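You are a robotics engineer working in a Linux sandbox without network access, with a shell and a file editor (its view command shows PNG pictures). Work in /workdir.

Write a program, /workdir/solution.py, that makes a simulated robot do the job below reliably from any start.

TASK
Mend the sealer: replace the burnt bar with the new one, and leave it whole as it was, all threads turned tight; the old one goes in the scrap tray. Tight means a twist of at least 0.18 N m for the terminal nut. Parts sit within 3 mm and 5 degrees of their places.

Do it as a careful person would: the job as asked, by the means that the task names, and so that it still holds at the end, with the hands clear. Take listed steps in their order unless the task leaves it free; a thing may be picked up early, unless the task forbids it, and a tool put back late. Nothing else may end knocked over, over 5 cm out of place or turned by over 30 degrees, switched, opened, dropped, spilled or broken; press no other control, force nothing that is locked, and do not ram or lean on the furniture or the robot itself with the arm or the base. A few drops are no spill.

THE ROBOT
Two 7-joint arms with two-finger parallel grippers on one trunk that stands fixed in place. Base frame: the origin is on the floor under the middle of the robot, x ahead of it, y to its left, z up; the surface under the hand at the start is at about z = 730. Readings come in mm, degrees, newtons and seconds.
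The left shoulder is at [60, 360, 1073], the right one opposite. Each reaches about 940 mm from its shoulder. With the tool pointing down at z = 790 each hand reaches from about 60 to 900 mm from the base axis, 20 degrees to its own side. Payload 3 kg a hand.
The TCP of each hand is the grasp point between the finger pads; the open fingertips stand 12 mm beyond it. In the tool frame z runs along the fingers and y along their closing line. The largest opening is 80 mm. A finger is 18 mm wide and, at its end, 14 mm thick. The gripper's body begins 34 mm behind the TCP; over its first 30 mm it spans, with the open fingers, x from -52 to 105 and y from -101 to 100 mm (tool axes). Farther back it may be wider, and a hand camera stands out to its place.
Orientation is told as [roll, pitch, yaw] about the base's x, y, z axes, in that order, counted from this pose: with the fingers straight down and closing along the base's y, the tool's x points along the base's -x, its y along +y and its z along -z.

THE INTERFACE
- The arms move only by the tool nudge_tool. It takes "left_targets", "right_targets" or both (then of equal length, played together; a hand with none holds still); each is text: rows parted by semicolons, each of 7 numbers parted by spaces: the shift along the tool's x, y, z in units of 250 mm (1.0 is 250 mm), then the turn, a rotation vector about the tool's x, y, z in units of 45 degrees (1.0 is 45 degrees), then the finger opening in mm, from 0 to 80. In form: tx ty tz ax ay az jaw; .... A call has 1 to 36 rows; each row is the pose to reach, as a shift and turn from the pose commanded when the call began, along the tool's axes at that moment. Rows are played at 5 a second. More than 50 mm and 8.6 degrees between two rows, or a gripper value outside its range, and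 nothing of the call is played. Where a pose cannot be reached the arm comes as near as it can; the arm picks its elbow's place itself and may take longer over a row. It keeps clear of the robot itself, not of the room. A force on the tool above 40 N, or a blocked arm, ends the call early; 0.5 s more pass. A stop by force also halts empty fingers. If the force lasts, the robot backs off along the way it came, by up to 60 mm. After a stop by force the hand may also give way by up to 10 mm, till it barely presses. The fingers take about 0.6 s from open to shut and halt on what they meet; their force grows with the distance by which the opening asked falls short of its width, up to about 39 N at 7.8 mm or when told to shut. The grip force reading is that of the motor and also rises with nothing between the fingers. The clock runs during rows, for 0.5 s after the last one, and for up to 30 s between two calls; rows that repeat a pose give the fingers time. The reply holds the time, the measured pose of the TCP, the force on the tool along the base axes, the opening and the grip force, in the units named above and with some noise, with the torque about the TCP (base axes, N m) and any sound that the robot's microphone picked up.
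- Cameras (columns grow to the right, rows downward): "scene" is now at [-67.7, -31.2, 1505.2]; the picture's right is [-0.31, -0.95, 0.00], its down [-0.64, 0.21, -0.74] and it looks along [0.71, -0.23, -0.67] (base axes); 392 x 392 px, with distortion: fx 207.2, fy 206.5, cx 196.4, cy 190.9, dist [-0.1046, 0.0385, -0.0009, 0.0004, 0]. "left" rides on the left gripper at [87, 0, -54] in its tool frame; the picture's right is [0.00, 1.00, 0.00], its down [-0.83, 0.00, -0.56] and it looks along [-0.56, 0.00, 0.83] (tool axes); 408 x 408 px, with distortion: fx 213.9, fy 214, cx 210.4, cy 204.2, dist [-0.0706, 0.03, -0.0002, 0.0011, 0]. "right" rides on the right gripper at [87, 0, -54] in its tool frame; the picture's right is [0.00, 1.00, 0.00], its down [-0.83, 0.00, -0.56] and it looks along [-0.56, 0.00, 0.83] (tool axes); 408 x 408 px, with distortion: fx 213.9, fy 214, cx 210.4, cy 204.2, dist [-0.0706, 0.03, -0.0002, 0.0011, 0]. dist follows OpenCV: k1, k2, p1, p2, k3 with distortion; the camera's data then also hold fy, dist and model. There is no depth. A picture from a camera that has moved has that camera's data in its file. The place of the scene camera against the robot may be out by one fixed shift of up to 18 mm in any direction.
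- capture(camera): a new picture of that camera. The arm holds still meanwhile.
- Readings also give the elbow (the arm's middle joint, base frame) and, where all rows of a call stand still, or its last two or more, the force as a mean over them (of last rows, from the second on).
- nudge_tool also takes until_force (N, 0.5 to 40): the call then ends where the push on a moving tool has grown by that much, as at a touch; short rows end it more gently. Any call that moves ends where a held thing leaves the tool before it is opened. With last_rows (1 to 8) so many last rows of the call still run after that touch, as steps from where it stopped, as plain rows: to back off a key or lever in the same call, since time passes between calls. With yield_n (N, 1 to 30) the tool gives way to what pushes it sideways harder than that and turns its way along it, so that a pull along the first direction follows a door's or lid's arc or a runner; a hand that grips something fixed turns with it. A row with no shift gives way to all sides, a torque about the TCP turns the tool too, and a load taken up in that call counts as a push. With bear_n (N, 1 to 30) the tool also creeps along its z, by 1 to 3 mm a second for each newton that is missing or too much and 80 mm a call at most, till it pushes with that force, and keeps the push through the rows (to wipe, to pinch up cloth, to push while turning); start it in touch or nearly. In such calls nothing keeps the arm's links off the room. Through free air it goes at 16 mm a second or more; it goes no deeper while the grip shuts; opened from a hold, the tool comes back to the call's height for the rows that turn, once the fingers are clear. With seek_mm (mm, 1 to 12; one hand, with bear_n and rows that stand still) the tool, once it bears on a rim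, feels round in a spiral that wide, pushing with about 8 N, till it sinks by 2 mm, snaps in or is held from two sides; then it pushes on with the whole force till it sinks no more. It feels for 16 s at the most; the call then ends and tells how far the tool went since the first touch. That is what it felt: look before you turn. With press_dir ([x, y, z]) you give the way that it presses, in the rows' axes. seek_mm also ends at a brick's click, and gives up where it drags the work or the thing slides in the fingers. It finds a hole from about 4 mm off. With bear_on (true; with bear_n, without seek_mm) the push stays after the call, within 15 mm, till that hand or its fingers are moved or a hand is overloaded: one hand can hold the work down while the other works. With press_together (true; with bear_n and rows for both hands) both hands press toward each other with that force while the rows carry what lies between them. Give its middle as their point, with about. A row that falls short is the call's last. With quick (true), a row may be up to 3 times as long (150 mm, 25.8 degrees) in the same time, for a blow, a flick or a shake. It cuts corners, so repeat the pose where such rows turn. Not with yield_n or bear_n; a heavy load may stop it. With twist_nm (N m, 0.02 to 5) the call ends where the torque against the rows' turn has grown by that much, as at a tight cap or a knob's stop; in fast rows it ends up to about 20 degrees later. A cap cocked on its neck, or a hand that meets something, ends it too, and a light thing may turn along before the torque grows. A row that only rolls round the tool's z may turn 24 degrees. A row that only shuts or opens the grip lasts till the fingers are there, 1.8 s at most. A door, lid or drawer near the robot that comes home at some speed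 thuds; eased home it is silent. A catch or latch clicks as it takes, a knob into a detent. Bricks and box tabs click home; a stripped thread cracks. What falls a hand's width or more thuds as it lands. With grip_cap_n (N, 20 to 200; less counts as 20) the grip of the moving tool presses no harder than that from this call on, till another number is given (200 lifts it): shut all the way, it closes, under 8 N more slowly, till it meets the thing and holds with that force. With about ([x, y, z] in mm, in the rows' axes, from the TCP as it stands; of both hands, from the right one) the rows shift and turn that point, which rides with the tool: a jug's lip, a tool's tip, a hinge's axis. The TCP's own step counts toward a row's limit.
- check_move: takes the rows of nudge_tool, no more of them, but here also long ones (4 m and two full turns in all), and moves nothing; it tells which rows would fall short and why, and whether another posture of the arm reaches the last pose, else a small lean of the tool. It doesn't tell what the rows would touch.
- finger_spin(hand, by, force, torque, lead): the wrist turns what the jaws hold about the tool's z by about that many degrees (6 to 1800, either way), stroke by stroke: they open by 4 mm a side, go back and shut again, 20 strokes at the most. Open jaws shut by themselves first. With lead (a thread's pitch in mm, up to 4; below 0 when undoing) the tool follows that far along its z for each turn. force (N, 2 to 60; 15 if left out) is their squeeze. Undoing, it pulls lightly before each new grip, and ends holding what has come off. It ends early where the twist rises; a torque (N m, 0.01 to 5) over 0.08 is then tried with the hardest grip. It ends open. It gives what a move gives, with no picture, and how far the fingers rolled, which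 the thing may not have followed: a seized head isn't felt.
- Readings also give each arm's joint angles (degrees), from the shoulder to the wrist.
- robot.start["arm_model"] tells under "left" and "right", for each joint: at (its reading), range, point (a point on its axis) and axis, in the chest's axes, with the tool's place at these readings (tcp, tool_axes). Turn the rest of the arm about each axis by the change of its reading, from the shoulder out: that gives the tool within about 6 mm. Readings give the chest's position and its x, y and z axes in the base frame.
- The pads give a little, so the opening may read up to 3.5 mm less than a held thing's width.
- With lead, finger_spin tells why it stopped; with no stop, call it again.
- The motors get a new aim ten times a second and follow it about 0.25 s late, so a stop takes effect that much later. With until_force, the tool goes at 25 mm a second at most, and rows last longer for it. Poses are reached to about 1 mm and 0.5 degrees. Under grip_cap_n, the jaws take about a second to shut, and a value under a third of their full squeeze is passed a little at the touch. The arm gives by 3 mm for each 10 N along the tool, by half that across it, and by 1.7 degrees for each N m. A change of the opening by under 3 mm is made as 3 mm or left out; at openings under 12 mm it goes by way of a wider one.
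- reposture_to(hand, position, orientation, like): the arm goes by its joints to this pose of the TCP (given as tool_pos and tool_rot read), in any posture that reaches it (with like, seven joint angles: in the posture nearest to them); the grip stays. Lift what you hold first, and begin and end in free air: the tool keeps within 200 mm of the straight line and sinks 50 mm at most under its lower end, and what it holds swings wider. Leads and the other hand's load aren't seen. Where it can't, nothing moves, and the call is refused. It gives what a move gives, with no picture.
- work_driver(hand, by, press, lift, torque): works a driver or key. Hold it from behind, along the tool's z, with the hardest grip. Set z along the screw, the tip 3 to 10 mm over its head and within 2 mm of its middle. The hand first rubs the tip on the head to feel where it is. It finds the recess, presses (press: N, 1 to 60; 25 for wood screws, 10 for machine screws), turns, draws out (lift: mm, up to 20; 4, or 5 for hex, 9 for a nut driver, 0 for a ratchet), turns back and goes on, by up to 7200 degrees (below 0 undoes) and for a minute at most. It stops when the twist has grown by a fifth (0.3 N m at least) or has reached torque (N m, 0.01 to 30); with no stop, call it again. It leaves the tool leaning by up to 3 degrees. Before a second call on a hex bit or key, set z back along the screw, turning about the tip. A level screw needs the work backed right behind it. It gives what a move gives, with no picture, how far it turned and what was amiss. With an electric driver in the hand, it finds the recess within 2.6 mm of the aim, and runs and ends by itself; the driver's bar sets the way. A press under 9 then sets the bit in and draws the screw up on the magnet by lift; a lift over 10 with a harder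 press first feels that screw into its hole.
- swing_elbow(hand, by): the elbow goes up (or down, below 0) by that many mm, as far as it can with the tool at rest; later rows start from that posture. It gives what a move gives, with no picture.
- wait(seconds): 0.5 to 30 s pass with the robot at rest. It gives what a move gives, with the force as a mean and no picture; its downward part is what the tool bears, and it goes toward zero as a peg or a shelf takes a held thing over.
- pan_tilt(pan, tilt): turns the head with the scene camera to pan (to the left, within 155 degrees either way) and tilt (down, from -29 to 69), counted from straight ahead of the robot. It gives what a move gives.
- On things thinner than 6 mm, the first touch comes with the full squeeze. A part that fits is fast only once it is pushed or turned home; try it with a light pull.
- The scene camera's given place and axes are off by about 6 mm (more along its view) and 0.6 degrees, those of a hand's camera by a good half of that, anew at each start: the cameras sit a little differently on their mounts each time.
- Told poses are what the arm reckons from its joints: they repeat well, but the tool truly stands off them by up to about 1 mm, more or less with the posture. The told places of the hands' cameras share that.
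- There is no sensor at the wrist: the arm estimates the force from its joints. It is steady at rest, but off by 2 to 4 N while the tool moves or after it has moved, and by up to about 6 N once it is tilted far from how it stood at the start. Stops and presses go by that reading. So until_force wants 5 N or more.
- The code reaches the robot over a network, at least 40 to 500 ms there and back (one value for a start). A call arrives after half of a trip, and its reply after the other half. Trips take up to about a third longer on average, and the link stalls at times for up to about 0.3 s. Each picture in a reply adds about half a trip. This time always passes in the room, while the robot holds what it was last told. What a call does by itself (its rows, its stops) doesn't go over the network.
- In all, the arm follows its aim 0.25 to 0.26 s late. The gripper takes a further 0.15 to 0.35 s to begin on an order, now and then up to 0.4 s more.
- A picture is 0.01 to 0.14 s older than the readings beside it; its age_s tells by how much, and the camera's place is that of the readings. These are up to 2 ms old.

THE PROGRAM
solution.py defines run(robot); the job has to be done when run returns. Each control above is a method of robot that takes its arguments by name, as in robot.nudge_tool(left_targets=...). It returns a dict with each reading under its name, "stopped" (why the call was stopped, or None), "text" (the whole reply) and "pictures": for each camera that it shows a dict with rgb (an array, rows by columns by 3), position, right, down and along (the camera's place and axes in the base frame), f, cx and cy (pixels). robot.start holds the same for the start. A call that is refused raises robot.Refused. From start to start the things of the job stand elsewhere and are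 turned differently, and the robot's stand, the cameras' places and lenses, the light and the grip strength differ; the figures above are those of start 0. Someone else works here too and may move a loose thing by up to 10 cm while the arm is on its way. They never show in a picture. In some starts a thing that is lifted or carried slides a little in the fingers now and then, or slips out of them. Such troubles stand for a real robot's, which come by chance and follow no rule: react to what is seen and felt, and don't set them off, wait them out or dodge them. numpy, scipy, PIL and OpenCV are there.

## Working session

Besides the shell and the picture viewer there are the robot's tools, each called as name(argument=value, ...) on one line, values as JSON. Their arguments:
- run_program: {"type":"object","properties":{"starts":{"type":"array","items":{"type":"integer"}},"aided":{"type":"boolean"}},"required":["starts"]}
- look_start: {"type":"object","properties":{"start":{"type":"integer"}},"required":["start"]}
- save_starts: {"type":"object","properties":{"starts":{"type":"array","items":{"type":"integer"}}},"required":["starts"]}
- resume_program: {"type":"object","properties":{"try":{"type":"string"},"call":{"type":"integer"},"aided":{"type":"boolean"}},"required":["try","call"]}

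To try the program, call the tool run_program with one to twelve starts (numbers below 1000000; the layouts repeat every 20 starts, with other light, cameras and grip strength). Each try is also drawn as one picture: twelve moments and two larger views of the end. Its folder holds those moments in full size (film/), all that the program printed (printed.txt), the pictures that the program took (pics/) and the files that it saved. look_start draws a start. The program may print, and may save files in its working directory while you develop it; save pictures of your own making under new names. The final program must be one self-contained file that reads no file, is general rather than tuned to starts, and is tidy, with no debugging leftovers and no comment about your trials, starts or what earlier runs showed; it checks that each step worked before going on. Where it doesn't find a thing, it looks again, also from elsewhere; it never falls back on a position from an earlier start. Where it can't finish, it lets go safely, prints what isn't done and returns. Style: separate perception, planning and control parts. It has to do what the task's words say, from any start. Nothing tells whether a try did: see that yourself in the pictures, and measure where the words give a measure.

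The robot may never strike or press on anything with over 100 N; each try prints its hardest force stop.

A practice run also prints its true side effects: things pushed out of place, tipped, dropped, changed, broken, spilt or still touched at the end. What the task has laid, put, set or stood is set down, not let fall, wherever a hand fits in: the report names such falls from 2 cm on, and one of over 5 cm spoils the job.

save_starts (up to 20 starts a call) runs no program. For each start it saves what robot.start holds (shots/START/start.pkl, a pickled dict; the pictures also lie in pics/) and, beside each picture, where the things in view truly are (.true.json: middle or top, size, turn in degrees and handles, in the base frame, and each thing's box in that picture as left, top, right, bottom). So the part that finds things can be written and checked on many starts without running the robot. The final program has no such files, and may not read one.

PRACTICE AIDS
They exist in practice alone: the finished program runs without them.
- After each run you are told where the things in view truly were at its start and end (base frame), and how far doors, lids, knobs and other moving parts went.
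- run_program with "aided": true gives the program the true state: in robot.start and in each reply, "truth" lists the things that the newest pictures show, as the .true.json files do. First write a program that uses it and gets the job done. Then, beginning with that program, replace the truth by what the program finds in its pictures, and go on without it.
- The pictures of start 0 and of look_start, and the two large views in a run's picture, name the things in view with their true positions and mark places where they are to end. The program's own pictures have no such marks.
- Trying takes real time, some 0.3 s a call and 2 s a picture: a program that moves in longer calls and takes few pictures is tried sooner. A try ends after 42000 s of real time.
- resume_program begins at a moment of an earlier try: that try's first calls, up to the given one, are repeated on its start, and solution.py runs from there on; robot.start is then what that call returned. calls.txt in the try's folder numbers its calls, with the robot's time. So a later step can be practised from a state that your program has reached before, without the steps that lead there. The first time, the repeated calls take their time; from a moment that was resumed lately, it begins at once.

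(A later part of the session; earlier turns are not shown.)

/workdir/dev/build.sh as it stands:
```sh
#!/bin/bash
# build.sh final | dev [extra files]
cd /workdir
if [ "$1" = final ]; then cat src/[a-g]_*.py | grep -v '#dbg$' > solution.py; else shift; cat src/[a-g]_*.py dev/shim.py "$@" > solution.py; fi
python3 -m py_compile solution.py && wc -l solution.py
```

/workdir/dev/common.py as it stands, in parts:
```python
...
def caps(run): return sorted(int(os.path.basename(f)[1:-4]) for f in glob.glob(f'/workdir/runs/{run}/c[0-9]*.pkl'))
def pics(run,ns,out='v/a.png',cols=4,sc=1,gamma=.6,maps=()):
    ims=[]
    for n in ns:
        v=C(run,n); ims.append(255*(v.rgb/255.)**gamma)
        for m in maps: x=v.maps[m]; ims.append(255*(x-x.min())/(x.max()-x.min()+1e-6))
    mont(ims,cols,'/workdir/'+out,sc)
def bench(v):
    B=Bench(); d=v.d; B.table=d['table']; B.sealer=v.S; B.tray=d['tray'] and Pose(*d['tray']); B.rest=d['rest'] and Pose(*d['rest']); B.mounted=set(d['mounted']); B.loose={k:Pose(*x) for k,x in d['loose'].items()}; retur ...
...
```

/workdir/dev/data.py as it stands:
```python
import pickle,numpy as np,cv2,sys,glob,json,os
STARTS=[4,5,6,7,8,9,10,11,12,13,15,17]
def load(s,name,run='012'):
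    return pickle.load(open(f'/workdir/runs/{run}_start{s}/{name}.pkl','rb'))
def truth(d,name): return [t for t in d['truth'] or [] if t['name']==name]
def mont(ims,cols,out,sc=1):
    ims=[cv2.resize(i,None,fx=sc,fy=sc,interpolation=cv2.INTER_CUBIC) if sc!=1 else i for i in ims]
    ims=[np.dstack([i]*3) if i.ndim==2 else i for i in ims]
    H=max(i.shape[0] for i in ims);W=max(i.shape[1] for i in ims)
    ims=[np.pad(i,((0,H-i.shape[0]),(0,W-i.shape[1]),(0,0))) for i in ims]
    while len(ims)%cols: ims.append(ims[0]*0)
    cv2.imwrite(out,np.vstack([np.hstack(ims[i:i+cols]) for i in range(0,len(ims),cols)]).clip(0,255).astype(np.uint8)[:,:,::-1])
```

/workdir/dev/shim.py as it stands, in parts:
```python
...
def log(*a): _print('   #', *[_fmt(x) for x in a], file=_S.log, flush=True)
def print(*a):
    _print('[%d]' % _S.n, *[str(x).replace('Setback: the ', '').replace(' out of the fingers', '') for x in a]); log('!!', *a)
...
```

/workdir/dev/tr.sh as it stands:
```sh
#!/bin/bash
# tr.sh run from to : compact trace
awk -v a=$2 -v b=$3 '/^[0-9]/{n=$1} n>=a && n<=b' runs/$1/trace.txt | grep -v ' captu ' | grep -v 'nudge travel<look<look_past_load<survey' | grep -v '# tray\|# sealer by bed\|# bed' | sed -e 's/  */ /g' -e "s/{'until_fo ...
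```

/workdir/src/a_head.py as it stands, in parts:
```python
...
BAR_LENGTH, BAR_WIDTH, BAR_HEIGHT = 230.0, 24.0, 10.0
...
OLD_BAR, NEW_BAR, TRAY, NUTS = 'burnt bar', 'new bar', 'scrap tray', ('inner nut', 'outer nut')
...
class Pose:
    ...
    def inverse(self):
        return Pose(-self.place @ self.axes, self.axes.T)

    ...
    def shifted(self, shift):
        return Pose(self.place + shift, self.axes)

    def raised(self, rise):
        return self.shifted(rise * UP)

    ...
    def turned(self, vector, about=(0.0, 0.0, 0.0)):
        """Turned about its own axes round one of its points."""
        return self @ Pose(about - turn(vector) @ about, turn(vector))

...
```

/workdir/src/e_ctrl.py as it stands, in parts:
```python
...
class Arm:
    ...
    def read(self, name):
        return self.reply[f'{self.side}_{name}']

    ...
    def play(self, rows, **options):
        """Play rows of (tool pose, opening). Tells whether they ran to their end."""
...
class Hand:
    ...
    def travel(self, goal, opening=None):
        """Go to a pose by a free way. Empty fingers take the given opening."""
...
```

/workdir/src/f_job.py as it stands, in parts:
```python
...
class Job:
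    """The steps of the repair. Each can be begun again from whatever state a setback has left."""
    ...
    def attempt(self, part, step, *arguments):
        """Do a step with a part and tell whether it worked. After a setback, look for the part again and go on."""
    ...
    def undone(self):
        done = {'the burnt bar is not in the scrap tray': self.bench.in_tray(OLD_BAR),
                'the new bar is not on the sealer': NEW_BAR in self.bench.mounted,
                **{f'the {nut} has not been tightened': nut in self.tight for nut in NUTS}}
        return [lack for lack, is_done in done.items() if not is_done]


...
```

```bash
cd /workdir && cat > /tmp/x5.py <<'E'

TRIES = 12
def _experiment(robot):
    job = Job(robot); arm, bench, hand = job.arm, job.bench, job.hand
    rng = np.random.default_rng(int(np.asarray(robot.start['pictures']['scene']['rgb'], np.int64).sum()))
    left = {OLD_BAR: 2, NEW_BAR: 3}
    def dropping(step):
        def wrapped():
            name = arm.load
            if left[name]:
                left[name] -= 1
                out = rng.choice([rng.uniform(0, 4), rng.uniform(4, 18), rng.uniform(4, 18), rng.uniform(18, 40)])
                hand.travel(bench.sealer.raised(BAR_HEIGHT + 32 + rng.uniform(0, 8)).shifted(out * bench.front + rng.uniform(-6, 6) * bench.sealer.axes[:, 0]).turned([0, 0, rng.uniform(-2, 2)]) @ arm.in_hand.inverse())
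                log('INJECT', name, out)
                arm.play([(arm.aim, j) for j in (arm.width + 7,) * 3 + (0, 0)])
            return step()
        return wrapped
    job.lay_in_tray = dropping(job.lay_in_tray); job.thread_bar_on_studs = dropping(job.thread_bar_on_studs)
    job.attempt(NEW_BAR, job.get_ready)
    for k in (0, 1): job.attempt(NUTS[k], job.take_off_nut, k)
    job.attempt(OLD_BAR, job.scrap_old_bar)
    job.attempt(NEW_BAR, job.fit_new_bar)
    print('done', job.undone()[:-2])
E
dev/build.sh dev /tmp/x5.py
```

```text
1928 solution.py
```

run_program(starts=[56,57,58,59,60,61], aided=true)

```text
start 56: the program ran to its end; ended at 1061 s after 460 calls; force stops 0; side effects: none; picture: runs/038_start56/film.png
truly, at the start (base frame, mm): new bar middle [544.0, -33.0, 747.0], turned -82.0 degrees; terminal nut middle [688.0, -45.0, 811.0], turned -90.0 degrees; terminal nut middle [688.0, -245.0, 811.0], turned -90.0 degrees; burnt bar middle [688.0, -145.0, 799.0], turned -90.0 degrees; sealer scrap top [510.0, -326.0, 734.0], turned -79.0 degrees; sealer press arm middle [688.0, -348.0, 987.0], turned to 100.0 degrees (shut 0.0, open 100.0); bar rest middle [544.0, -33.0, 736.0], turned -82.0 degrees; scrap tray middle [510.0, -326.0, 741.0], turned -79.0 degrees; thumb nut middle [568.0, 220.0, 737.0], turned -90.0 degrees; filling funnel middle [708.0, 190.0, 782.0], turned -90.0 degrees; funnel rest middle [708.0, 190.0, 745.0], turned -90.0 degrees; bag sealer middle [685.0, -181.0, 788.0], turned -90.0 degrees; ring arm middle [553.0, 348.0, 738.0], turned 0.0 degrees
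truly, at the end (base frame, mm): new bar middle [689.0, -144.0, 799.0], turned -91.0 degrees; terminal nut middle [458.0, -46.0, 737.0], turned 24.0 degrees; terminal nut middle [459.0, -125.0, 737.0], turned 87.0 degrees; burnt bar middle [511.0, -323.0, 739.0], turned -79.0 degrees; sealer scrap top [510.0, -326.0, 734.0], turned -79.0 degrees; bag sealer middle [686.0, -181.0, 788.0], turned -90.0 degrees; sealer leaflet middle [863.0, -189.0, 863.0], turned -84.0 degrees; sealer press arm middle [687.0, -347.0, 987.0], turned to 100.0 degrees (shut 0.0, open 100.0); bar rest middle [544.0, -33.0, 736.0], turned -82.0 degrees; scrap tray middle [510.0, -326.0, 741.0], turned -79.0 degrees; ring arm middle [553.0, 348.0, 738.0], turned 0.0 degrees; filling funnel middle [708.0, 190.0, 782.0], turned -90.0 degrees; spacer sleeve middle [633.0, 475.0, 797.0], turned -90.0 degrees; funnel rest middle [708.0, 190.0, 745.0], turned -90.0 degrees; thumb nut middle [568.0, 220.0, 737.0], turned -90.0 degrees; bag spout middle [578.0, 545.0, 763.0], turned -90.0 degrees
truly, parts that move: sealer press arm turns from 0 (shut) to 100 (open) degrees: 100 at the start, 100 to 100 on the way, 100 at the end
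[111] burnt bar slipped.
[145] burnt bar slipped.
[205] new bar slipped.
[240] new bar slipped.
[277] new bar slipped.
[332] new bar slipped.
[366] new bar slipped.
[404] done []

start 57: the program ran to its end; ended at 1162 s after 464 calls; force stops 0; side effects: none; picture: runs/038_start57/film.png
truly, at the start (base frame, mm): new bar middle [541.0, -56.0, 747.0], turned -89.0 degrees; terminal nut middle [688.0, -95.0, 811.0], turned -90.0 degrees; terminal nut middle [688.0, -295.0, 811.0], turned -90.0 degrees; burnt bar middle [688.0, -195.0, 799.0], turned -90.0 degrees; sealer scrap top [517.0, -352.0, 734.0], turned -80.0 degrees; filling funnel middle [708.0, 140.0, 782.0], turned -90.0 degrees; sealer press arm middle [688.0, -398.0, 987.0], turned to 100.0 degrees (shut 0.0, open 100.0); bar rest middle [541.0, -56.0, 736.0], turned -89.0 degrees; funnel rest middle [708.0, 140.0, 745.0], turned -90.0 degrees; thumb nut middle [568.0, 170.0, 737.0], turned -90.0 degrees; bag sealer middle [685.0, -231.0, 788.0], turned -90.0 degrees; scrap tray middle [517.0, -352.0, 741.0], turned -80.0 degrees; filling stand base middle [688.0, 300.0, 819.0], turned -90.0 degrees; sealer leaflet middle [875.0, -282.0, 863.0], turned -100.0 degrees; ring arm middle [553.0, 298.0, 738.0], turned 0.0 degrees
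truly, at the end (base frame, mm): new bar middle [688.0, -196.0, 799.0], turned -90.0 degrees; terminal nut middle [458.0, -75.0, 737.0], turned 28.0 degrees; terminal nut middle [458.0, -155.0, 737.0], turned 125.0 degrees; burnt bar middle [516.0, -349.0, 739.0], turned -80.0 degrees; sealer scrap top [516.0, -353.0, 734.0], turned -80.0 degrees; bag sealer middle [685.0, -231.0, 788.0], turned -90.0 degrees; sealer leaflet middle [875.0, -282.0, 863.0], turned -100.0 degrees; scrap tray middle [516.0, -353.0, 741.0], turned -80.0 degrees; bar rest middle [541.0, -56.0, 736.0], turned -89.0 degrees; spacer sleeve middle [633.0, 425.0, 797.0], turned -90.0 degrees; ring arm middle [553.0, 298.0, 738.0], turned 0.0 degrees; filling funnel middle [708.0, 140.0, 782.0], turned -90.0 degrees; bag spout middle [578.0, 495.0, 763.0], turned -90.0 degrees; funnel rest middle [708.0, 140.0, 745.0], turned -90.0 degrees; thumb nut middle [568.0, 170.0, 737.0], turned -90.0 degrees; filling stand base middle [688.0, 300.0, 819.0], turned -90.0 degrees
truly, parts that move: sealer press arm turns from 0 (shut) to 100 (open) degrees: 100 at the start, 100 to 100 on the way, 100 at the end
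[108] burnt bar slipped.
[170] burnt bar slipped.
[228] new bar slipped.
[263] new bar slipped.
[298] new bar slipped.
[404] done []

start 58: the program ran to its end; ended at 1414 s after 705 calls; force stops 0; side effects: sealer bar burnt was dropped, not set down; picture: runs/038_start58/film.png
truly, at the start (base frame, mm): new bar middle [549.0, -29.0, 747.0], turned -96.0 degrees; terminal nut middle [688.0, -45.0, 811.0], turned -90.0 degrees; terminal nut middle [688.0, -245.0, 811.0], turned -90.0 degrees; burnt bar middle [688.0, -145.0, 799.0], turned -90.0 degrees; sealer scrap top [523.0, -336.0, 734.0], turned -99.0 degrees; sealer press arm middle [688.0, -348.0, 987.0], turned to 100.0 degrees (shut 0.0, open 100.0); scrap tray middle [523.0, -336.0, 741.0], turned -99.0 degrees; filling funnel middle [708.0, 190.0, 782.0], turned -90.0 degrees; thumb nut middle [568.0, 220.0, 737.0], turned -90.0 degrees; bar rest middle [549.0, -29.0, 736.0], turned -96.0 degrees; funnel rest middle [708.0, 190.0, 745.0], turned -90.0 degrees; ring arm middle [553.0, 348.0, 738.0], turned 0.0 degrees; bag sealer middle [685.0, -181.0, 788.0], turned -90.0 degrees; filling stand base middle [688.0, 350.0, 819.0], turned -90.0 degrees
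truly, at the end (base frame, mm): new bar middle [688.0, -146.0, 799.0], turned -90.0 degrees; terminal nut middle [478.0, -5.0, 737.0], turned 26.0 degrees; terminal nut middle [439.0, -244.0, 737.0], turned 86.0 degrees; burnt bar middle [612.0, -156.0, 735.0], turned -89.0 degrees; sealer scrap top [523.0, -336.0, 734.0], turned -99.0 degrees; bag sealer middle [685.0, -181.0, 788.0], turned -90.0 degrees; sealer leaflet middle [886.0, -158.0, 863.0], turned -95.0 degrees; sealer press arm middle [688.0, -348.0, 987.0], turned to 100.0 degrees (shut 0.0, open 100.0); bar rest middle [550.0, -29.0, 736.0], turned -96.0 degrees; scrap tray middle [523.0, -336.0, 741.0], turned -99.0 degrees; ring arm middle [553.0, 348.0, 738.0], turned 0.0 degrees; filling funnel middle [708.0, 190.0, 782.0], turned -90.0 degrees; spacer sleeve middle [633.0, 475.0, 797.0], turned -90.0 degrees; funnel rest middle [708.0, 190.0, 745.0], turned -90.0 degrees; thumb nut middle [568.0, 220.0, 737.0], turned -90.0 degrees; filling stand base middle [688.0, 350.0, 819.0], turned -90.0 degrees
truly, parts that move: sealer press arm turns from 0 (shut) to 100 (open) degrees: 100 at the start, 100 to 100 on the way, 100 at the end
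[106] burnt bar slipped.
[129] burnt bar is not where it was.
[149] burnt bar is not where it was.
[163] burnt bar is not where it was.
[181] burnt bar is not where it was.
[207] burnt bar was not found.
[225] burnt bar is not where it was.
[252] burnt bar is not where it was.
[276] burnt bar is not where it was.
[300] burnt bar was not found.
[324] burnt bar was not found.
[348] burnt bar is not where it was.
[365] new bar slipped.
[399] new bar slipped.
[465] new bar slipped.
[511] Setback: there is no free place for the new bar.
[558] done ['the burnt bar is not in the scrap tray']

start 59: the program ran to its end; ended at 1257 s after 473 calls; force stops 0; side effects: none; picture: runs/038_start59/film.png
truly, at the start (base frame, mm): new bar middle [468.0, -121.0, 747.0], turned -102.0 degrees; terminal nut middle [688.0, -45.0, 811.0], turned -90.0 degrees; terminal nut middle [688.0, -245.0, 811.0], turned -90.0 degrees; burnt bar middle [688.0, -145.0, 799.0], turned -90.0 degrees; sealer scrap top [575.0, -285.0, 734.0], turned -87.0 degrees; sealer press arm middle [688.0, -348.0, 987.0], turned to 100.0 degrees (shut 0.0, open 100.0); filling funnel middle [708.0, 190.0, 782.0], turned -90.0 degrees; thumb nut middle [568.0, 220.0, 737.0], turned -90.0 degrees; funnel rest middle [708.0, 190.0, 745.0], turned -90.0 degrees; scrap tray middle [575.0, -285.0, 741.0], turned -87.0 degrees; ring arm middle [553.0, 348.0, 738.0], turned 0.0 degrees; filling stand base middle [688.0, 350.0, 819.0], turned -90.0 degrees; spacer sleeve middle [633.0, 475.0, 797.0], turned -90.0 degrees; bar rest middle [468.0, -121.0, 736.0], turned -102.0 degrees; bag sealer middle [685.0, -181.0, 788.0], turned -90.0 degrees
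truly, at the end (base frame, mm): new bar middle [688.0, -145.0, 799.0], turned -90.0 degrees; terminal nut middle [417.0, 15.0, 737.0], turned 27.0 degrees; terminal nut middle [478.0, -305.0, 737.0], turned 78.0 degrees; burnt bar middle [571.0, -273.0, 739.0], turned -85.0 degrees; sealer scrap top [568.0, -285.0, 734.0], turned -85.0 degrees; bag sealer middle [685.0, -181.0, 788.0], turned -90.0 degrees; sealer leaflet middle [880.0, -210.0, 863.0], turned -98.0 degrees; sealer press arm middle [688.0, -348.0, 987.0], turned to 100.0 degrees (shut 0.0, open 100.0); scrap tray middle [568.0, -285.0, 741.0], turned -85.0 degrees; bar rest middle [468.0, -121.0, 736.0], turned -102.0 degrees; ring arm middle [553.0, 348.0, 738.0], turned 0.0 degrees; filling funnel middle [708.0, 190.0, 782.0], turned -90.0 degrees; spacer sleeve middle [633.0, 475.0, 797.0], turned -90.0 degrees; funnel rest middle [708.0, 190.0, 745.0], turned -90.0 degrees; thumb nut middle [568.0, 220.0, 737.0], turned -90.0 degrees; bag spout middle [578.0, 545.0, 763.0], turned -90.0 degrees
truly, parts that move: sealer press arm turns from 0 (shut) to 100 (open) degrees: 100 at the start, 100 to 100 on the way, 100 at the end
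[102] burnt bar slipped.
[165] burnt bar slipped.
[258] new bar slipped.
[293] new bar slipped.
[327] new bar slipped.
[410] done []

start 60: the program ran to its end; ended at 947 s after 426 calls; force stops 0; side effects: none; picture: runs/038_start60/film.png
truly, at the start (base frame, mm): new bar middle [533.0, -28.0, 747.0], turned -91.0 degrees; terminal nut middle [688.0, -45.0, 811.0], turned -90.0 degrees; terminal nut middle [688.0, -245.0, 811.0], turned -90.0 degrees; burnt bar middle [688.0, -145.0, 799.0], turned -90.0 degrees; sealer scrap top [542.0, -357.0, 734.0], turned -76.0 degrees; sealer press arm middle [688.0, -348.0, 987.0], turned to 100.0 degrees (shut 0.0, open 100.0); scrap tray middle [542.0, -357.0, 741.0], turned -76.0 degrees; bar rest middle [533.0, -28.0, 736.0], turned -91.0 degrees; bag sealer middle [685.0, -181.0, 788.0], turned -90.0 degrees; thumb nut middle [568.0, 220.0, 737.0], turned -90.0 degrees; filling funnel middle [708.0, 190.0, 782.0], turned -90.0 degrees
truly, at the end (base frame, mm): new bar middle [688.0, -146.0, 799.0], turned -90.0 degrees; terminal nut middle [458.0, -46.0, 737.0], turned 40.0 degrees; terminal nut middle [459.0, -165.0, 737.0], turned 90.0 degrees; burnt bar middle [536.0, -344.0, 739.0], turned -76.0 degrees; sealer scrap top [542.0, -357.0, 734.0], turned -76.0 degrees; bag sealer middle [685.0, -181.0, 788.0], turned -90.0 degrees; sealer leaflet middle [869.0, -147.0, 863.0], turned -87.0 degrees; sealer press arm middle [688.0, -348.0, 987.0], turned to 100.0 degrees (shut 0.0, open 100.0); bar rest middle [534.0, -28.0, 736.0], turned -91.0 degrees; scrap tray middle [542.0, -357.0, 741.0], turned -76.0 degrees; ring arm middle [553.0, 347.0, 738.0], turned 0.0 degrees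; filling funnel middle [708.0, 190.0, 782.0], turned -90.0 degrees; spacer sleeve middle [633.0, 475.0, 797.0], turned -90.0 degrees; funnel rest middle [708.0, 190.0, 745.0], turned -90.0 degrees; thumb nut middle [568.0, 220.0, 737.0], turned -90.0 degrees; bag spout middle [578.0, 545.0, 763.0], turned -90.0 degrees
truly, parts that move: sealer press arm turns from 0 (shut) to 100 (open) degrees: 100 at the start, 100 to 100 on the way, 100 at the end
[106] burnt bar slipped.
[145] burnt bar slipped.
[211] new bar slipped.
[250] new bar slipped.
[321] new bar slipped.
[372] done []

start 61: the program ran to its end; ended at 1869 s after 829 calls; force stops 1, the hardest at 41 N; side effects: none; picture: runs/038_start61/film.png
truly, at the start (base frame, mm): new bar middle [595.0, -58.0, 747.0], turned -92.0 degrees; terminal nut middle [688.0, -45.0, 811.0], turned -90.0 degrees; terminal nut middle [688.0, -245.0, 811.0], turned -90.0 degrees; burnt bar middle [688.0, -145.0, 799.0], turned -90.0 degrees; sealer scrap top [497.0, -307.0, 734.0], turned -95.0 degrees; filling funnel middle [708.0, 190.0, 782.0], turned -90.0 degrees; sealer press arm middle [688.0, -348.0, 987.0], turned to 100.0 degrees (shut 0.0, open 100.0); funnel rest middle [708.0, 190.0, 745.0], turned -90.0 degrees; scrap tray middle [497.0, -307.0, 741.0], turned -95.0 degrees; thumb nut middle [568.0, 220.0, 737.0], turned -90.0 degrees; bar rest middle [595.0, -58.0, 736.0], turned -92.0 degrees; filling stand base middle [688.0, 350.0, 819.0], turned -90.0 degrees; ring arm middle [553.0, 348.0, 738.0], turned 0.0 degrees; sealer leaflet middle [895.0, -120.0, 863.0], turned -97.0 degrees; filling stand leaflet middle [927.0, 350.0, 863.0], turned -90.0 degrees; bag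 sealer middle [685.0, -181.0, 788.0], turned -90.0 degrees
truly, at the end (base frame, mm): new bar middle [680.0, -142.0, 806.0], turned -90.0 degrees; terminal nut middle [498.0, -4.0, 737.0], turned 34.0 degrees; terminal nut middle [518.0, -84.0, 737.0], turned 91.0 degrees; burnt bar middle [379.0, 30.0, 735.0], turned -90.0 degrees; sealer scrap top [497.0, -307.0, 734.0], turned -95.0 degrees; sealer press arm middle [688.0, -348.0, 987.0], turned to 100.0 degrees (shut 0.0, open 100.0); scrap tray middle [497.0, -307.0, 741.0], turned -95.0 degrees; ring arm middle [553.0, 348.0, 738.0], turned 0.0 degrees; bag sealer middle [685.0, -181.0, 788.0], turned -90.0 degrees; spacer sleeve middle [633.0, 475.0, 797.0], turned -90.0 degrees; bar rest middle [598.0, -80.0, 736.0], turned -89.0 degrees; thumb nut middle [568.0, 220.0, 737.0], turned -90.0 degrees; bag spout middle [578.0, 545.0, 763.0], turned -90.0 degrees; filling stand base middle [688.0, 350.0, 819.0], turned -90.0 degrees; filling funnel middle [708.0, 190.0, 782.0], turned -90.0 degrees
truly, parts that move: sealer press arm turns from 0 (shut) to 100 (open) degrees: 100 at the start, 100 to 100 on the way, 100 at the end
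[104] burnt bar slipped.
[127] burnt bar slipped.
[175] burnt bar slipped.
[229] burnt bar does not lie in the scrap tray.
[281] burnt bar does not lie in the scrap tray.
[309] new bar slipped.
[344] new bar slipped.
[390] new bar slipped.
[434] new bar slipped.
[492] new bar is not where it was.
[516] hand met something on its way.
[550] new bar was not found.
[583] new bar is not where it was.
[606] new bar is not where it was.
[633] new bar is not where it was.
[662] new bar is not where it was.
[704] new bar was not found.
[709] done ['the burnt bar is not in the scrap tray', 'the new bar is not on the sealer']
```

```bash
cd /workdir && dev/tr.sh 038_start58 106 150 170 | grep -v '# taped\|# rest\|# bar new' | head -50; cat > /tmp/p1.py <<'E'
exec(open('/workdir/dev/common.py').read())
print(caps('038_start58')[20:45])
E
python3 /tmp/p1.py
```

```text
106 362.6 wrapped<scrap_old_bar<_experiment [679.9, -146.7, 841.5] [0.1, -0.7, 91.4] F [-0.9, 1.8, 0.7] w 0.0 j [-17.9, 43.0] e-57 
 # !! Setback: the burnt bar slipped out of the fingers.
107 363.9 set_opening<draw_back<clear_hands<_experiment [679.9, -146.7, 841.5] [0.1, -0.7, 91.4] F [-1.0, 1.6, 0.7] w 7.9 j [-17.9, 43.0] e-57 
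108 365.9 feel<draw_back<clear_hands<_experiment uf12.0 [679.7, -146.7, 866.0] [0.1, -0.6, 91.4] F [-0.5, 1.0, -0.1] w 7.9 j [-16.8, 45.2] e-55 
 # bar burnt bar [] None [0. 0.]
 # guesses ((0.25 [ 682.24 -144.13 800.5 ] 90.00) (0.28 [ 609.74 -156.63 742.5 ] 93.00) (0.27 [ 607.24 -159.13 754.5 ] 93.00) (0.19 [562.24 -51.63 742.5 ] 81.00))
115 383.0 travel<look<_looks<_look_at_bar [654.5, -168.4, 865.1] [0.0, -0.2, 90.1] F [-1.2, 0.5, 1.6] w 79.9 j [-21.8, 42.9] e-70 
117 384.6 travel<look<_looks<_look_at_bar [709.7, -169.4, 865.5] [0.1, -0.1, 90.0] F [-1.2, 2.7, 0.9] w 79.9 j [-22.4, 49.0] e-68 
 # bare 24.00 rusty [ 688.11 -148.03 796.04] 89.83 [-0.01 0.02 1. ] 0.79 0.60 0.18
 # bare 10.00 rusty [ 679.83 -148.92 799.2 ] 89.98 [0. 0.01 1. ] 0.96 0.24 0.09
 # bar burnt bar [] None [0. 0.]
 # bare 24.00 rusty [558.24 -51.64 745.68] 87.57 [ 0.11 -0.03 0.99] 0.41 0.39 0.30
 # bare 10.00 rusty [562.36 -48.22 741.55] 86.83 [0.13 0.07 0.99] 0.23 0.45 0.44
 # bare 24.00 rusty [554.66 -46.29 737.88] 83.76 [-0.16 -0.06 0.99] 0.28 0.36 0.32
 # bare 10.00 rusty [560.88 -46.22 745.91] 88.29 [0.19 0.01 0.98] 0.16 0.35 0.23
 # bare 24.00 rusty [558.44 -88.79 748.93] 81.81 [ 0. -0.18 0.98] 0.97 0.28 0.25
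 # bare 10.00 rusty [567.07 -90.06 754.82] 84.62 [ 0.3 -0.14 0.95] 0.73 0.24 0.32
 # bar burnt bar [0.46 0.44 0.43] ([ 177.57 -329.65 743.67] 88.42 4.17) [0.75 0.78]
126 414.9 travel<look<measure_sealer<fetch [689.2, -119.2, 857.0] [0.1, -0.1, -85.1] F [-0.5, 1.4, 0.4] w 59.8 j [-14.0, 46.0] e-41 
128 420.0 travel<look<measure_sealer<fetch [688.4, -170.0, 856.4] [-0.1, 0.0, 90.2] F [-1.0, 1.4, -0.4] w 59.8 j [-39.3, 51.0] e-120 
 # !! Setback: the burnt bar is not where it was.
130 421.7 set_opening<draw_back<clear_hands<_experiment [688.4, -170.1, 856.5] [-0.1, 0.0, 89.9] F [-0.9, 1.1, -0.1] w 67.7 j [-39.3, 51.0] e-120 
131 423.6 feel<draw_back<clear_hands<_experiment uf12.0 [688.8, -169.8, 881.5] [-0.1, 0.0, 89.9] F [-1.0, 1.4, 0.1] w 67.7 j [-38.4, 53.4] e-120 
 # bar burnt bar [] None [0. 0.]
 # guesses ()
 # bar burnt bar [0.43 0.41 0.4 ] ([ 176.7 -248.19 741.7 ] 87.73 4.78) [0.67 0.98]
144 453.3 travel<unwind<measure_sealer<fetch [440.1, -249.7, 1039.2] [0.1, 0.0, 0.2] F [-0.8, 1.3, 0.1] w 79.9 j [27.0, 61.1] e135 
145 455.1 repos reposture<unwind<measure_sealer<fetch {'hand': 'right', 'position': [440.0, -250.0, 1040.0], 'orientation': [np.float64(0.0), np.float64(0.0), np.float64(
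146 461.3 travel<look<measure_sealer<fetch [688.2, -119.8, 856.7] [-0.1, 0.0, -85.1] F [-0.6, 1.3, 0.6] w 59.8 j [-6.0, 45.3] e-18 
148 466.4 travel<look<measure_sealer<fetch [688.0, -169.8, 857.0] [-0.1, 0.0, 90.1] F [-0.8, 1.1, -0.6] w 59.8 j [-33.6, 48.7] e-102 
 # !! Setback: the burnt bar is not where it was.
150 468.1 set_opening<draw_back<clear_hands<_experiment [688.3, -170.3, 856.9] [-0.1, 0.0, 89.9] F [-0.5, 0.8, -1.1] w 67.7 j [-33.5, 48.7] e-102 
[81, 94, 96, 110, 112, 114, 116, 118, 121, 123, 125, 127, 129, 133, 135, 137, 139, 141, 143, 147, 149, 153, 155, 157, 159]
```

```bash
cd /workdir && dev/tr.sh 038_start61 175 312 175 | grep -v '# taped\|# rest\|# bar new\|_look_at_bar\|measure_sealer' | sed -e 's/ j \[[^]]*\] e[-0-9]*//' | head -90
```

```text
175 530.4 wrapped<scrap_old_bar<_experiment [679.0, -150.5, 844.4] [0.0, 0.0, 90.4] F [-1.8, -0.1, -1.4] w 0.0 
 # !! Setback: the burnt bar slipped out of the fingers.
176 531.6 set_opening<draw_back<clear_hands<_experiment [679.0, -150.6, 844.4] [0.0, 0.0, 90.4] F [-1.8, -0.1, -1.4] w 8.0 
177 533.7 feel<draw_back<clear_hands<_experiment uf12.0 [679.0, -150.2, 869.6] [0.0, 0.0, 90.4] F [-0.9, -0.2, -1.8] w 8.0 
 # bar burnt bar [] None [0. 0.]
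 # guesses ((0.32 [ 646.37 -148.14 800.7 ] 93.00) (0.22 [ 683.87 -143.14 800.7 ] 93.00) (0.20 [661.37 -98.14 742.7 ] 87.00) (0.19 [653.87 -75.64 754.7 ] 90.00))
 # bare 24.00 rusty [ 649.1 -148.9 799.35] 93.92 [0.05 0.01 1. ] 1.00 0.72 0.40
 # bare 10.00 rusty [ 648.14 -147.7 798.31] 92.63 [0.04 0.07 1. ] 0.91 0.08 0.13
 # lies burnt bar [ 649.1 -148.9 799.35] 93.92 [0.05 0.01 1. ] [-103.21 32.91 5.03 96.32 46.53 4.28] False
 # bare 24.00 rusty [ 648.48 -148.7 801.59] 93.80 [-0.02 0.02 1. ] 0.96 0.72 0.44
 # bare 10.00 rusty [ 647.62 -131.08 785.06] 93.78 [0.05 0.04 1. ] 0.38 0.19 0.23
 # lies burnt bar [ 648.48 -148.7 801.59] 93.80 [-0.02 0.02 1. ] [-103. 33.75 9.15 96.51 46.94 4.63] False
 # grip ([ 648.34 -148.57 807.58] [93.8 -1.24 1.29] 24.00 40.00) False
192 559.9 travel<take<pick_up<fetch [648.0, -148.2, 835.8] [-1.5, 1.2, 93.8] F [-0.2, -0.7, -1.1] w 40.0 
193 562.1 feel<approach<take<pick_up uf8.0 [647.7, -148.6, 807.7] [-1.4, 1.2, 93.9] F [-0.3, 0.3, -0.3] w 40.0 
194 563.0 approach<take<pick_up<fetch [649.2, -148.8, 807.7] [-0.8, 1.6, 93.9] F [-1.0, 0.3, -0.9] w 40.0 
195 563.8 approach<take<pick_up<fetch [647.8, -148.8, 807.6] [-1.4, 1.2, 93.9] F [0.1, -0.1, -0.4] w 40.0 
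196 565.3 set_opening<grip<take<pick_up [647.8, -148.8, 807.5] [-1.4, 1.2, 93.9] F [-0.1, -0.4, 0.6] w 23.0 
197 566.7 feel<take<pick_up<fetch uf10.0 [648.2, -148.2, 819.3] [-1.4, 1.2, 93.9] F [-0.2, -0.8, -2.5] w 23.0 
198 573.6 travel<set_down<park<pick_up [398.3, -144.9, 763.5] [0.0, 0.2, 90.0] F [0.4, -0.9, -0.3] w 23.0 
199 577.7 feel<set_down<park<pick_up uf6.0 [397.7, -145.3, 749.8] [0.4, 0.1, 90.1] F [0.2, 1.2, 1.4] w 23.0 18 the TOUCH 
 # set down burnt bar True [-0.6 0.41 2.94]
200 579.0 set_opening<set_down<park<pick_up [397.7, -145.3, 749.8] [0.4, 0.1, 90.0] F [-0.2, 0.8, 0.7] w 37.0 
201 580.7 set_down<park<pick_up<fetch [398.0, -145.0, 779.3] [0.4, 0.1, 90.0] F [-0.4, -1.4, -1.2] w 37.0 
 # bare 24.00 rusty [ 397.68 -146.02 740.04] 90.06 [-0.03 -0. 1. ] 0.96 0.87 0.39
 # bare 10.00 rusty [ 399.81 -143.48 751.26] 90.77 [-0.16 0.16 0.97] 0.81 0.12 0.15
 # lies burnt bar [ 397.68 -146.02 740.7 ] 90.06 [-0. -0. 1.] [-100.76 290.95 -54. 99.24 291.39 -54. ] False
 # grip ([ 397.68 -146.02 744.2 ] [90.06 0. 0. ] 24.00 40.00) True
210 602.6 travel<take<pick_up<fetch [397.5, -145.5, 772.3] [-0.1, 0.1, 90.2] F [0.5, -1.3, 0.0] w 40.0 
211 604.9 feel<approach<take<pick_up uf8.0 [398.2, -146.0, 744.2] [-0.1, 0.1, 90.2] F [-0.5, 0.2, 0.9] w 40.0 
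212 606.3 set_opening<grip<take<pick_up [398.2, -146.0, 744.2] [-0.1, 0.0, 90.2] F [-0.3, 0.2, 1.1] w 23.2 
213 607.8 feel<take<pick_up<fetch uf10.0 [397.7, -145.7, 756.3] [-0.1, 0.0, 90.2] F [-0.7, 0.4, -2.8] w 23.2 
214 612.3 travel<look<look_past_load<lay_in_tray [407.3, -360.2, 822.1] [0.1, -0.2, 85.3] F [-2.0, 0.7, -1.3] w 23.2 
216 616.6 travel<set_down<lay_in_tray<wrapped [499.2, -308.0, 771.8] [-0.2, -0.1, 85.3] F [-0.9, 0.3, -0.6] w 23.2 
217 622.7 feel<set_down<lay_in_tray<wrapped uf6.0 [499.6, -308.4, 748.3] [-0.2, 0.0, 85.3] F [-0.7, -0.1, 0.3] w 23.2 27 the TOUCH 
 # set down burnt bar True [-0.05 -0.32 0.1 ]
218 624.0 set_opening<set_down<lay_in_tray<wrapped [499.7, -308.3, 748.2] [-0.2, 0.0, 85.2] F [-1.1, -0.2, -0.7] w 31.2 
219 625.7 set_down<lay_in_tray<wrapped<scrap_old_bar [500.4, -308.3, 778.3] [-0.2, 0.0, 85.3] F [-1.4, -0.8, -1.7] w 31.2 
 # bar burnt bar [] None [0. 0.]
 # guesses ((0.43 [ 499.09 -303.38 754.7 ] 87.00) (0.42 [ 499.09 -305.88 742.7 ] 87.00) (0.27 [ 544.09 -305.88 754.7 ] 87.00) (0.27 [ 544.09 -318.38 742.7 ] 87.00))
 # bare 24.00 rusty [ 497.95 -308.9 753.81] 86.10 [-0.04 -0.09 1. ] 1.00 0.57 0.41
 # bare 10.00 rusty [ 497.93 -303.1 758.5 ] 87.11 [0.07 0.08 0.99] 0.00 0.13 0.03
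 # lies burnt bar [ 497.95 -308.9 753.81] 86.10 [-0.04 -0.09 1. ] [-262.86 197.35 -50.22 -64.18 184.06 -31.56] False
 # !! Setback: the burnt bar does not lie in the scrap tray.
230 649.3 set_opening<draw_back<clear_hands<_experiment [525.3, -330.1, 819.6] [0.1, 0.0, 86.8] F [-1.7, 0.0, -0.5] w 79.6 
231 651.3 feel<draw_back<clear_hands<_experiment uf12.0 [525.4, -329.9, 844.5] [0.1, 0.0, 86.9] F [-0.5, -0.8, -1.8] w 79.6 
 # bar burnt bar [] None [0. 0.]
 # guesses ((0.42 [ 497.95 -303.9 754.7 ] 87.00) (0.42 [ 500.45 -306.4 742.7 ] 84.00) (0.27 [ 542.95 -313.9 754.7 ] 87.00) (0.27 [ 545.45 -308.9 742.7 ] 87.00))
 # bare 24.00 rusty [ 497.42 -308.99 754.11] 86.09 [-0.04 -0.09 1. ] 1.00 0.60 0.42
 # bare 10.00 rusty [ 500.7 -303.73 751.63] 88.31 [ 0.06 -0.04 1. ] 0.00 0.09 -0.03
 # lies burnt bar [ 497.42 -308.99 754.11] 86.09 [-0.04 -0.09 1. ] [-262.96 197.9 -49.78 -64.25 184.57 -31.41] False
 # bare 24.00 rusty [ 497.33 -309.05 753.85] 86.21 [-0.04 -0.09 1. ] 1.00 0.59 0.41
 # bare 10.00 rusty [ 498.82 -307.68 751.46] 87.91 [-0.02 0.03 1. ] 0.85 0.09 -0.02
 # lies burnt bar [ 497.33 -309.05 753.85] 86.21 [-0.04 -0.09 1. ] [-263.05 197.8 -49.81 -64.28 184.86 -31.89] False
 # grip ([ 497.29 -309.14 754.84] [86.21 -1.91 -5.14] 24.00 31.00) False
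246 679.2 travel<take<pick_up<fetch [496.4, -311.5, 782.7] [-1.9, -4.9, 86.0] F [-0.9, -0.9, 0.0] w 31.4 
247 681.2 feel<approach<take<pick_up uf8.0 [497.1, -308.6, 754.5] [-1.9, -4.9, 86.0] F [-0.6, -0.4, 1.0] w 31.4 
248 682.7 set_opening<grip<take<pick_up [497.1, -308.6, 754.6] [-1.9, -4.9, 86.0] F [-0.9, -0.5, 1.0] w 23.0 
249 684.1 feel<take<pick_up<fetch uf10.0 [497.8, -309.1, 767.1] [-1.9, -4.9, 86.0] F [-0.4, 0.3, -2.4] w 23.0 
250 688.6 travel<set_down<park<pick_up [398.3, -225.4, 759.5] [0.0, -0.3, 90.4] F [-0.5, 0.1, -1.9] w 23.0 
251 691.7 feel<set_down<park<pick_up uf6.0 [398.2, -225.8, 750.5] [0.1, -0.2, 89.9] F [-0.9, 1.0, 1.7] w 23.0 12 the TOUCH 
 # set down burnt bar True [-0.32 -1.01 7.8 ]
252 693.2 set_opening<set_down<park<pick_up [398.2, -225.8, 750.5] [0.1, -0.2, 89.9] F [-0.5, 1.4, 1.5] w 37.0 
253 694.8 set_down<park<pick_up<fetch [398.1, -225.8, 779.9] [0.1, -0.2, 89.9] F [-0.6, -1.0, -1.4] w 37.0 
 # bare 24.00 rusty [ 398.63 -226.53 740.92] 90.11 [-0.04 0.01 1. ] 0.86 0.89 0.42
 # bare 10.00 rusty [ 396.55 -223.25 757.6 ] 88.78 [0.19 0.21 0.96] 0.69 0.14 0.14
 # lies burnt bar [ 398.63 -226.53 740.7 ] 90.11 [-0. -0. 1.] [-181.14 289.57 -54. 18.86 290.09 -54. ] False
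 # grip ([ 398.63 -226.53 744.2 ] [90.11 0. 0. ] 24.00 40.00) True
262 717.2 travel<take<pick_up<fetch [398.8, -225.7, 772.8] [-0.1, 0.1, 90.1] F [-0.1, -0.7, 0.9] w 40.0 
263 719.4 feel<approach<take<pick_up uf8.0 [398.3, -226.6, 744.1] [-0.1, 0.1, 90.1] F [-1.5, 0.0, 1.2] w 40.0 
264 720.9 set_opening<grip<take<pick_up [398.5, -226.7, 744.1] [-0.1, 0.1, 90.1] F [-1.3, -0.2, 1.1] w 23.2 
265 722.4 feel<take<pick_up<fetch uf10.0 [398.6, -227.0, 756.3] [-0.1, 0.1, 90.1] F [-0.3, -0.3, -2.3] w 23.2 
266 725.6 travel<look<look_past_load<lay_in_tray [408.8, -359.8, 822.5] [0.1, 0.0, 85.6] F [-0.9, 0.5, -1.4] w 23.2 
268 730.0 travel<set_down<lay_in_tray<wrapped [498.0, -307.8, 771.8] [0.1, 0.1, 85.1] F [-1.0, -0.6, -1.2] w 23.2 
269 736.2 feel<set_down<lay_in_tray<wrapped uf6.0 [498.7, -307.8, 748.2] [0.0, 0.0, 85.2] F [-0.7, 0.1, 0.4] w 23.2 28 the TOUCH 
 # set down burnt bar True [0.28 0.41 0.1 ]
270 737.6 set_opening<set_down<lay_in_tray<wrapped [498.7, -307.7, 748.2] [0.0, 0.0, 85.2] F [-0.6, -0.2, 0.4] w 31.2 
271 739.3 set_down<lay_in_tray<wrapped<scrap_old_bar [498.5, -308.0, 777.6] [0.0, 0.0, 85.2] F [-0.4, -0.1, -2.6] w 31.2 
 # bar burnt bar [] None [0. 0.]
 # guesses ((0.43 [ 498.84 -300.13 754.7 ] 84.00) (0.42 [ 498.84 -305.13 742.7 ] 87.00) (0.27 [ 543.84 -307.63 754.7 ] 87.00) (0.27 [ 543.84 -337.63 742.7 ] 84.00))
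 # bare 24.00 rusty [ 496.57 -307.67 754.33] 86.29 [-0.04 -0.09 1. ] 1.00 0.60 0.43
 # bare 10.00 rusty [ 499. -279.27 749.89] 84.15 [0.15 0.15 0.98] 0.14 0.24 -0.09
 # lies burnt bar [ 496.57 -307.67 754.33] 86.29 [-0.04 -0.09 1. ] [-261.59 198.18 -49.48 -62.82 185.46 -31.27] False
 # !! Setback: the burnt bar does not lie in the scrap tray.
282 763.2 set_opening<draw_back<clear_hands<_experiment [524.3, -327.2, 819.1] [0.2, 0.3, 84.2] F [-2.8, 0.1, -1.2] w 80.0 
283 765.3 feel<draw_back<clear_hands<_experiment uf12.0 [524.6, -327.6, 844.6] [0.2, 0.3, 84.2] F [-0.1, -0.1, -1.5] w 80.0 
 # bar burnt bar [] None [0. 0.]
 # guesses ((0.42 [ 499.07 -305.17 742.7 ] 87.00) (0.43 [ 499.07 -300.17 754.7 ] 84.00) (0.27 [ 544.07 -322.67 742.7 ] 87.00) (0.26 [ 544.07 -305.17 754.7 ] 87.00))
 # bare 24.00 rusty [ 499.25 -307.14 746.31] 85.28 [ 0.09 -0.01 1. ] 0.99 0.76 0.16
 # bare 10.00 rusty [ 497.1 -305.17 757.99] 87.24 [0.06 0.07 1. ] 0.90 0.22 0.03
```

```bash
cd /workdir && cat > /tmp/p1.py <<'E'
exec(open('/workdir/dev/common.py').read())
pics('038_start61',[227,229],cols=4,maps=('rusty','ruddy','pale'))
E
python3 /tmp/p1.py;  dev/tr.sh 038_start61 288 312 175 | grep -v '# taped\|# rest\|# bar new\|_look_at_bar\|measure_sealer' | sed -e 's/ j \[[^]]*\] e[-0-9]*//' | head -20
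```

```text
 # bar burnt bar [] None [0. 0.]
 # guesses ((0.42 [ 499.07 -305.17 742.7 ] 87.00) (0.43 [ 499.07 -300.17 754.7 ] 84.00) (0.27 [ 544.07 -322.67 742.7 ] 87.00) (0.26 [ 544.07 -305.17 754.7 ] 87.00))
 # bare 24.00 rusty [ 499.25 -307.14 746.31] 85.28 [ 0.09 -0.01 1. ] 0.99 0.76 0.16
 # bare 10.00 rusty [ 497.1 -305.17 757.99] 87.24 [0.06 0.07 1. ] 0.90 0.22 0.03
 # bar burnt bar [] None [0. 0.]
 # bare 24.00 rusty [ 497.13 -307.59 753.57] 86.17 [-0.03 -0.08 1. ] 1.00 0.57 0.44
 # bare 10.00 rusty [ 495.48 -304.95 758.76] 88.25 [-0.09 -0. 1. ] 0.63 0.17 0.26
 # lies burnt bar [ 497.13 -307.59 753.57] 86.17 [-0.03 -0.08 1. ] [-261.56 197.85 -49.41 -62.68 184.69 -32.85] False
 # lies new bar [596.5 -58.54 753.15] 88.20 [ 0. -0. 1.] [-12.9 95.29 -41.98 187. 89.14 -41.12] False
 # grip ([596.03 -73.54 754.08] [88.2 -7.88 -0.25] 24.00 40.00) True
304 819.7 travel<take<pick_up<fetch [592.0, -73.6, 781.7] [-7.9, -0.4, 88.2] F [-1.2, -0.2, 0.3] w 40.0 
305 821.8 feel<approach<take<pick_up uf8.0 [596.2, -73.5, 754.6] [-7.9, -0.4, 88.2] F [-1.1, -0.8, 0.5] w 40.0 
306 823.2 set_opening<grip<take<pick_up [596.2, -73.7, 754.7] [-7.9, -0.4, 88.2] F [-0.9, -0.8, 0.5] w 23.8 
307 824.7 feel<take<pick_up<fetch uf10.0 [596.3, -73.7, 766.7] [-7.9, -0.4, 88.2] F [-0.8, 0.5, -2.8] w 23.8 
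308 829.4 travel<wrapped<fit_new_bar<_experiment [658.7, -163.9, 838.9] [-8.2, -0.1, 91.6] F [-1.2, 1.0, -1.7] w 23.8 
 # INJECT new bar 30.54
309 831.8 wrapped<fit_new_bar<_experiment [658.8, -163.8, 839.1] [-7.7, -0.2, 91.6] F [-1.1, -0.1, -2.3] w 0.0 
 # !! Setback: the new bar slipped out of the fingers.
310 833.1 set_opening<draw_back<clear_hands<_experiment [658.8, -163.8, 839.1] [-7.7, -0.2, 91.6] F [-1.2, -0.1, -2.2] w 8.0 
311 835.1 feel<draw_back<clear_hands<_experiment uf12.0 [655.6, -163.4, 863.3] [-7.7, -0.2, 91.6] F [0.0, 0.7, -2.6] w 8.0 
```

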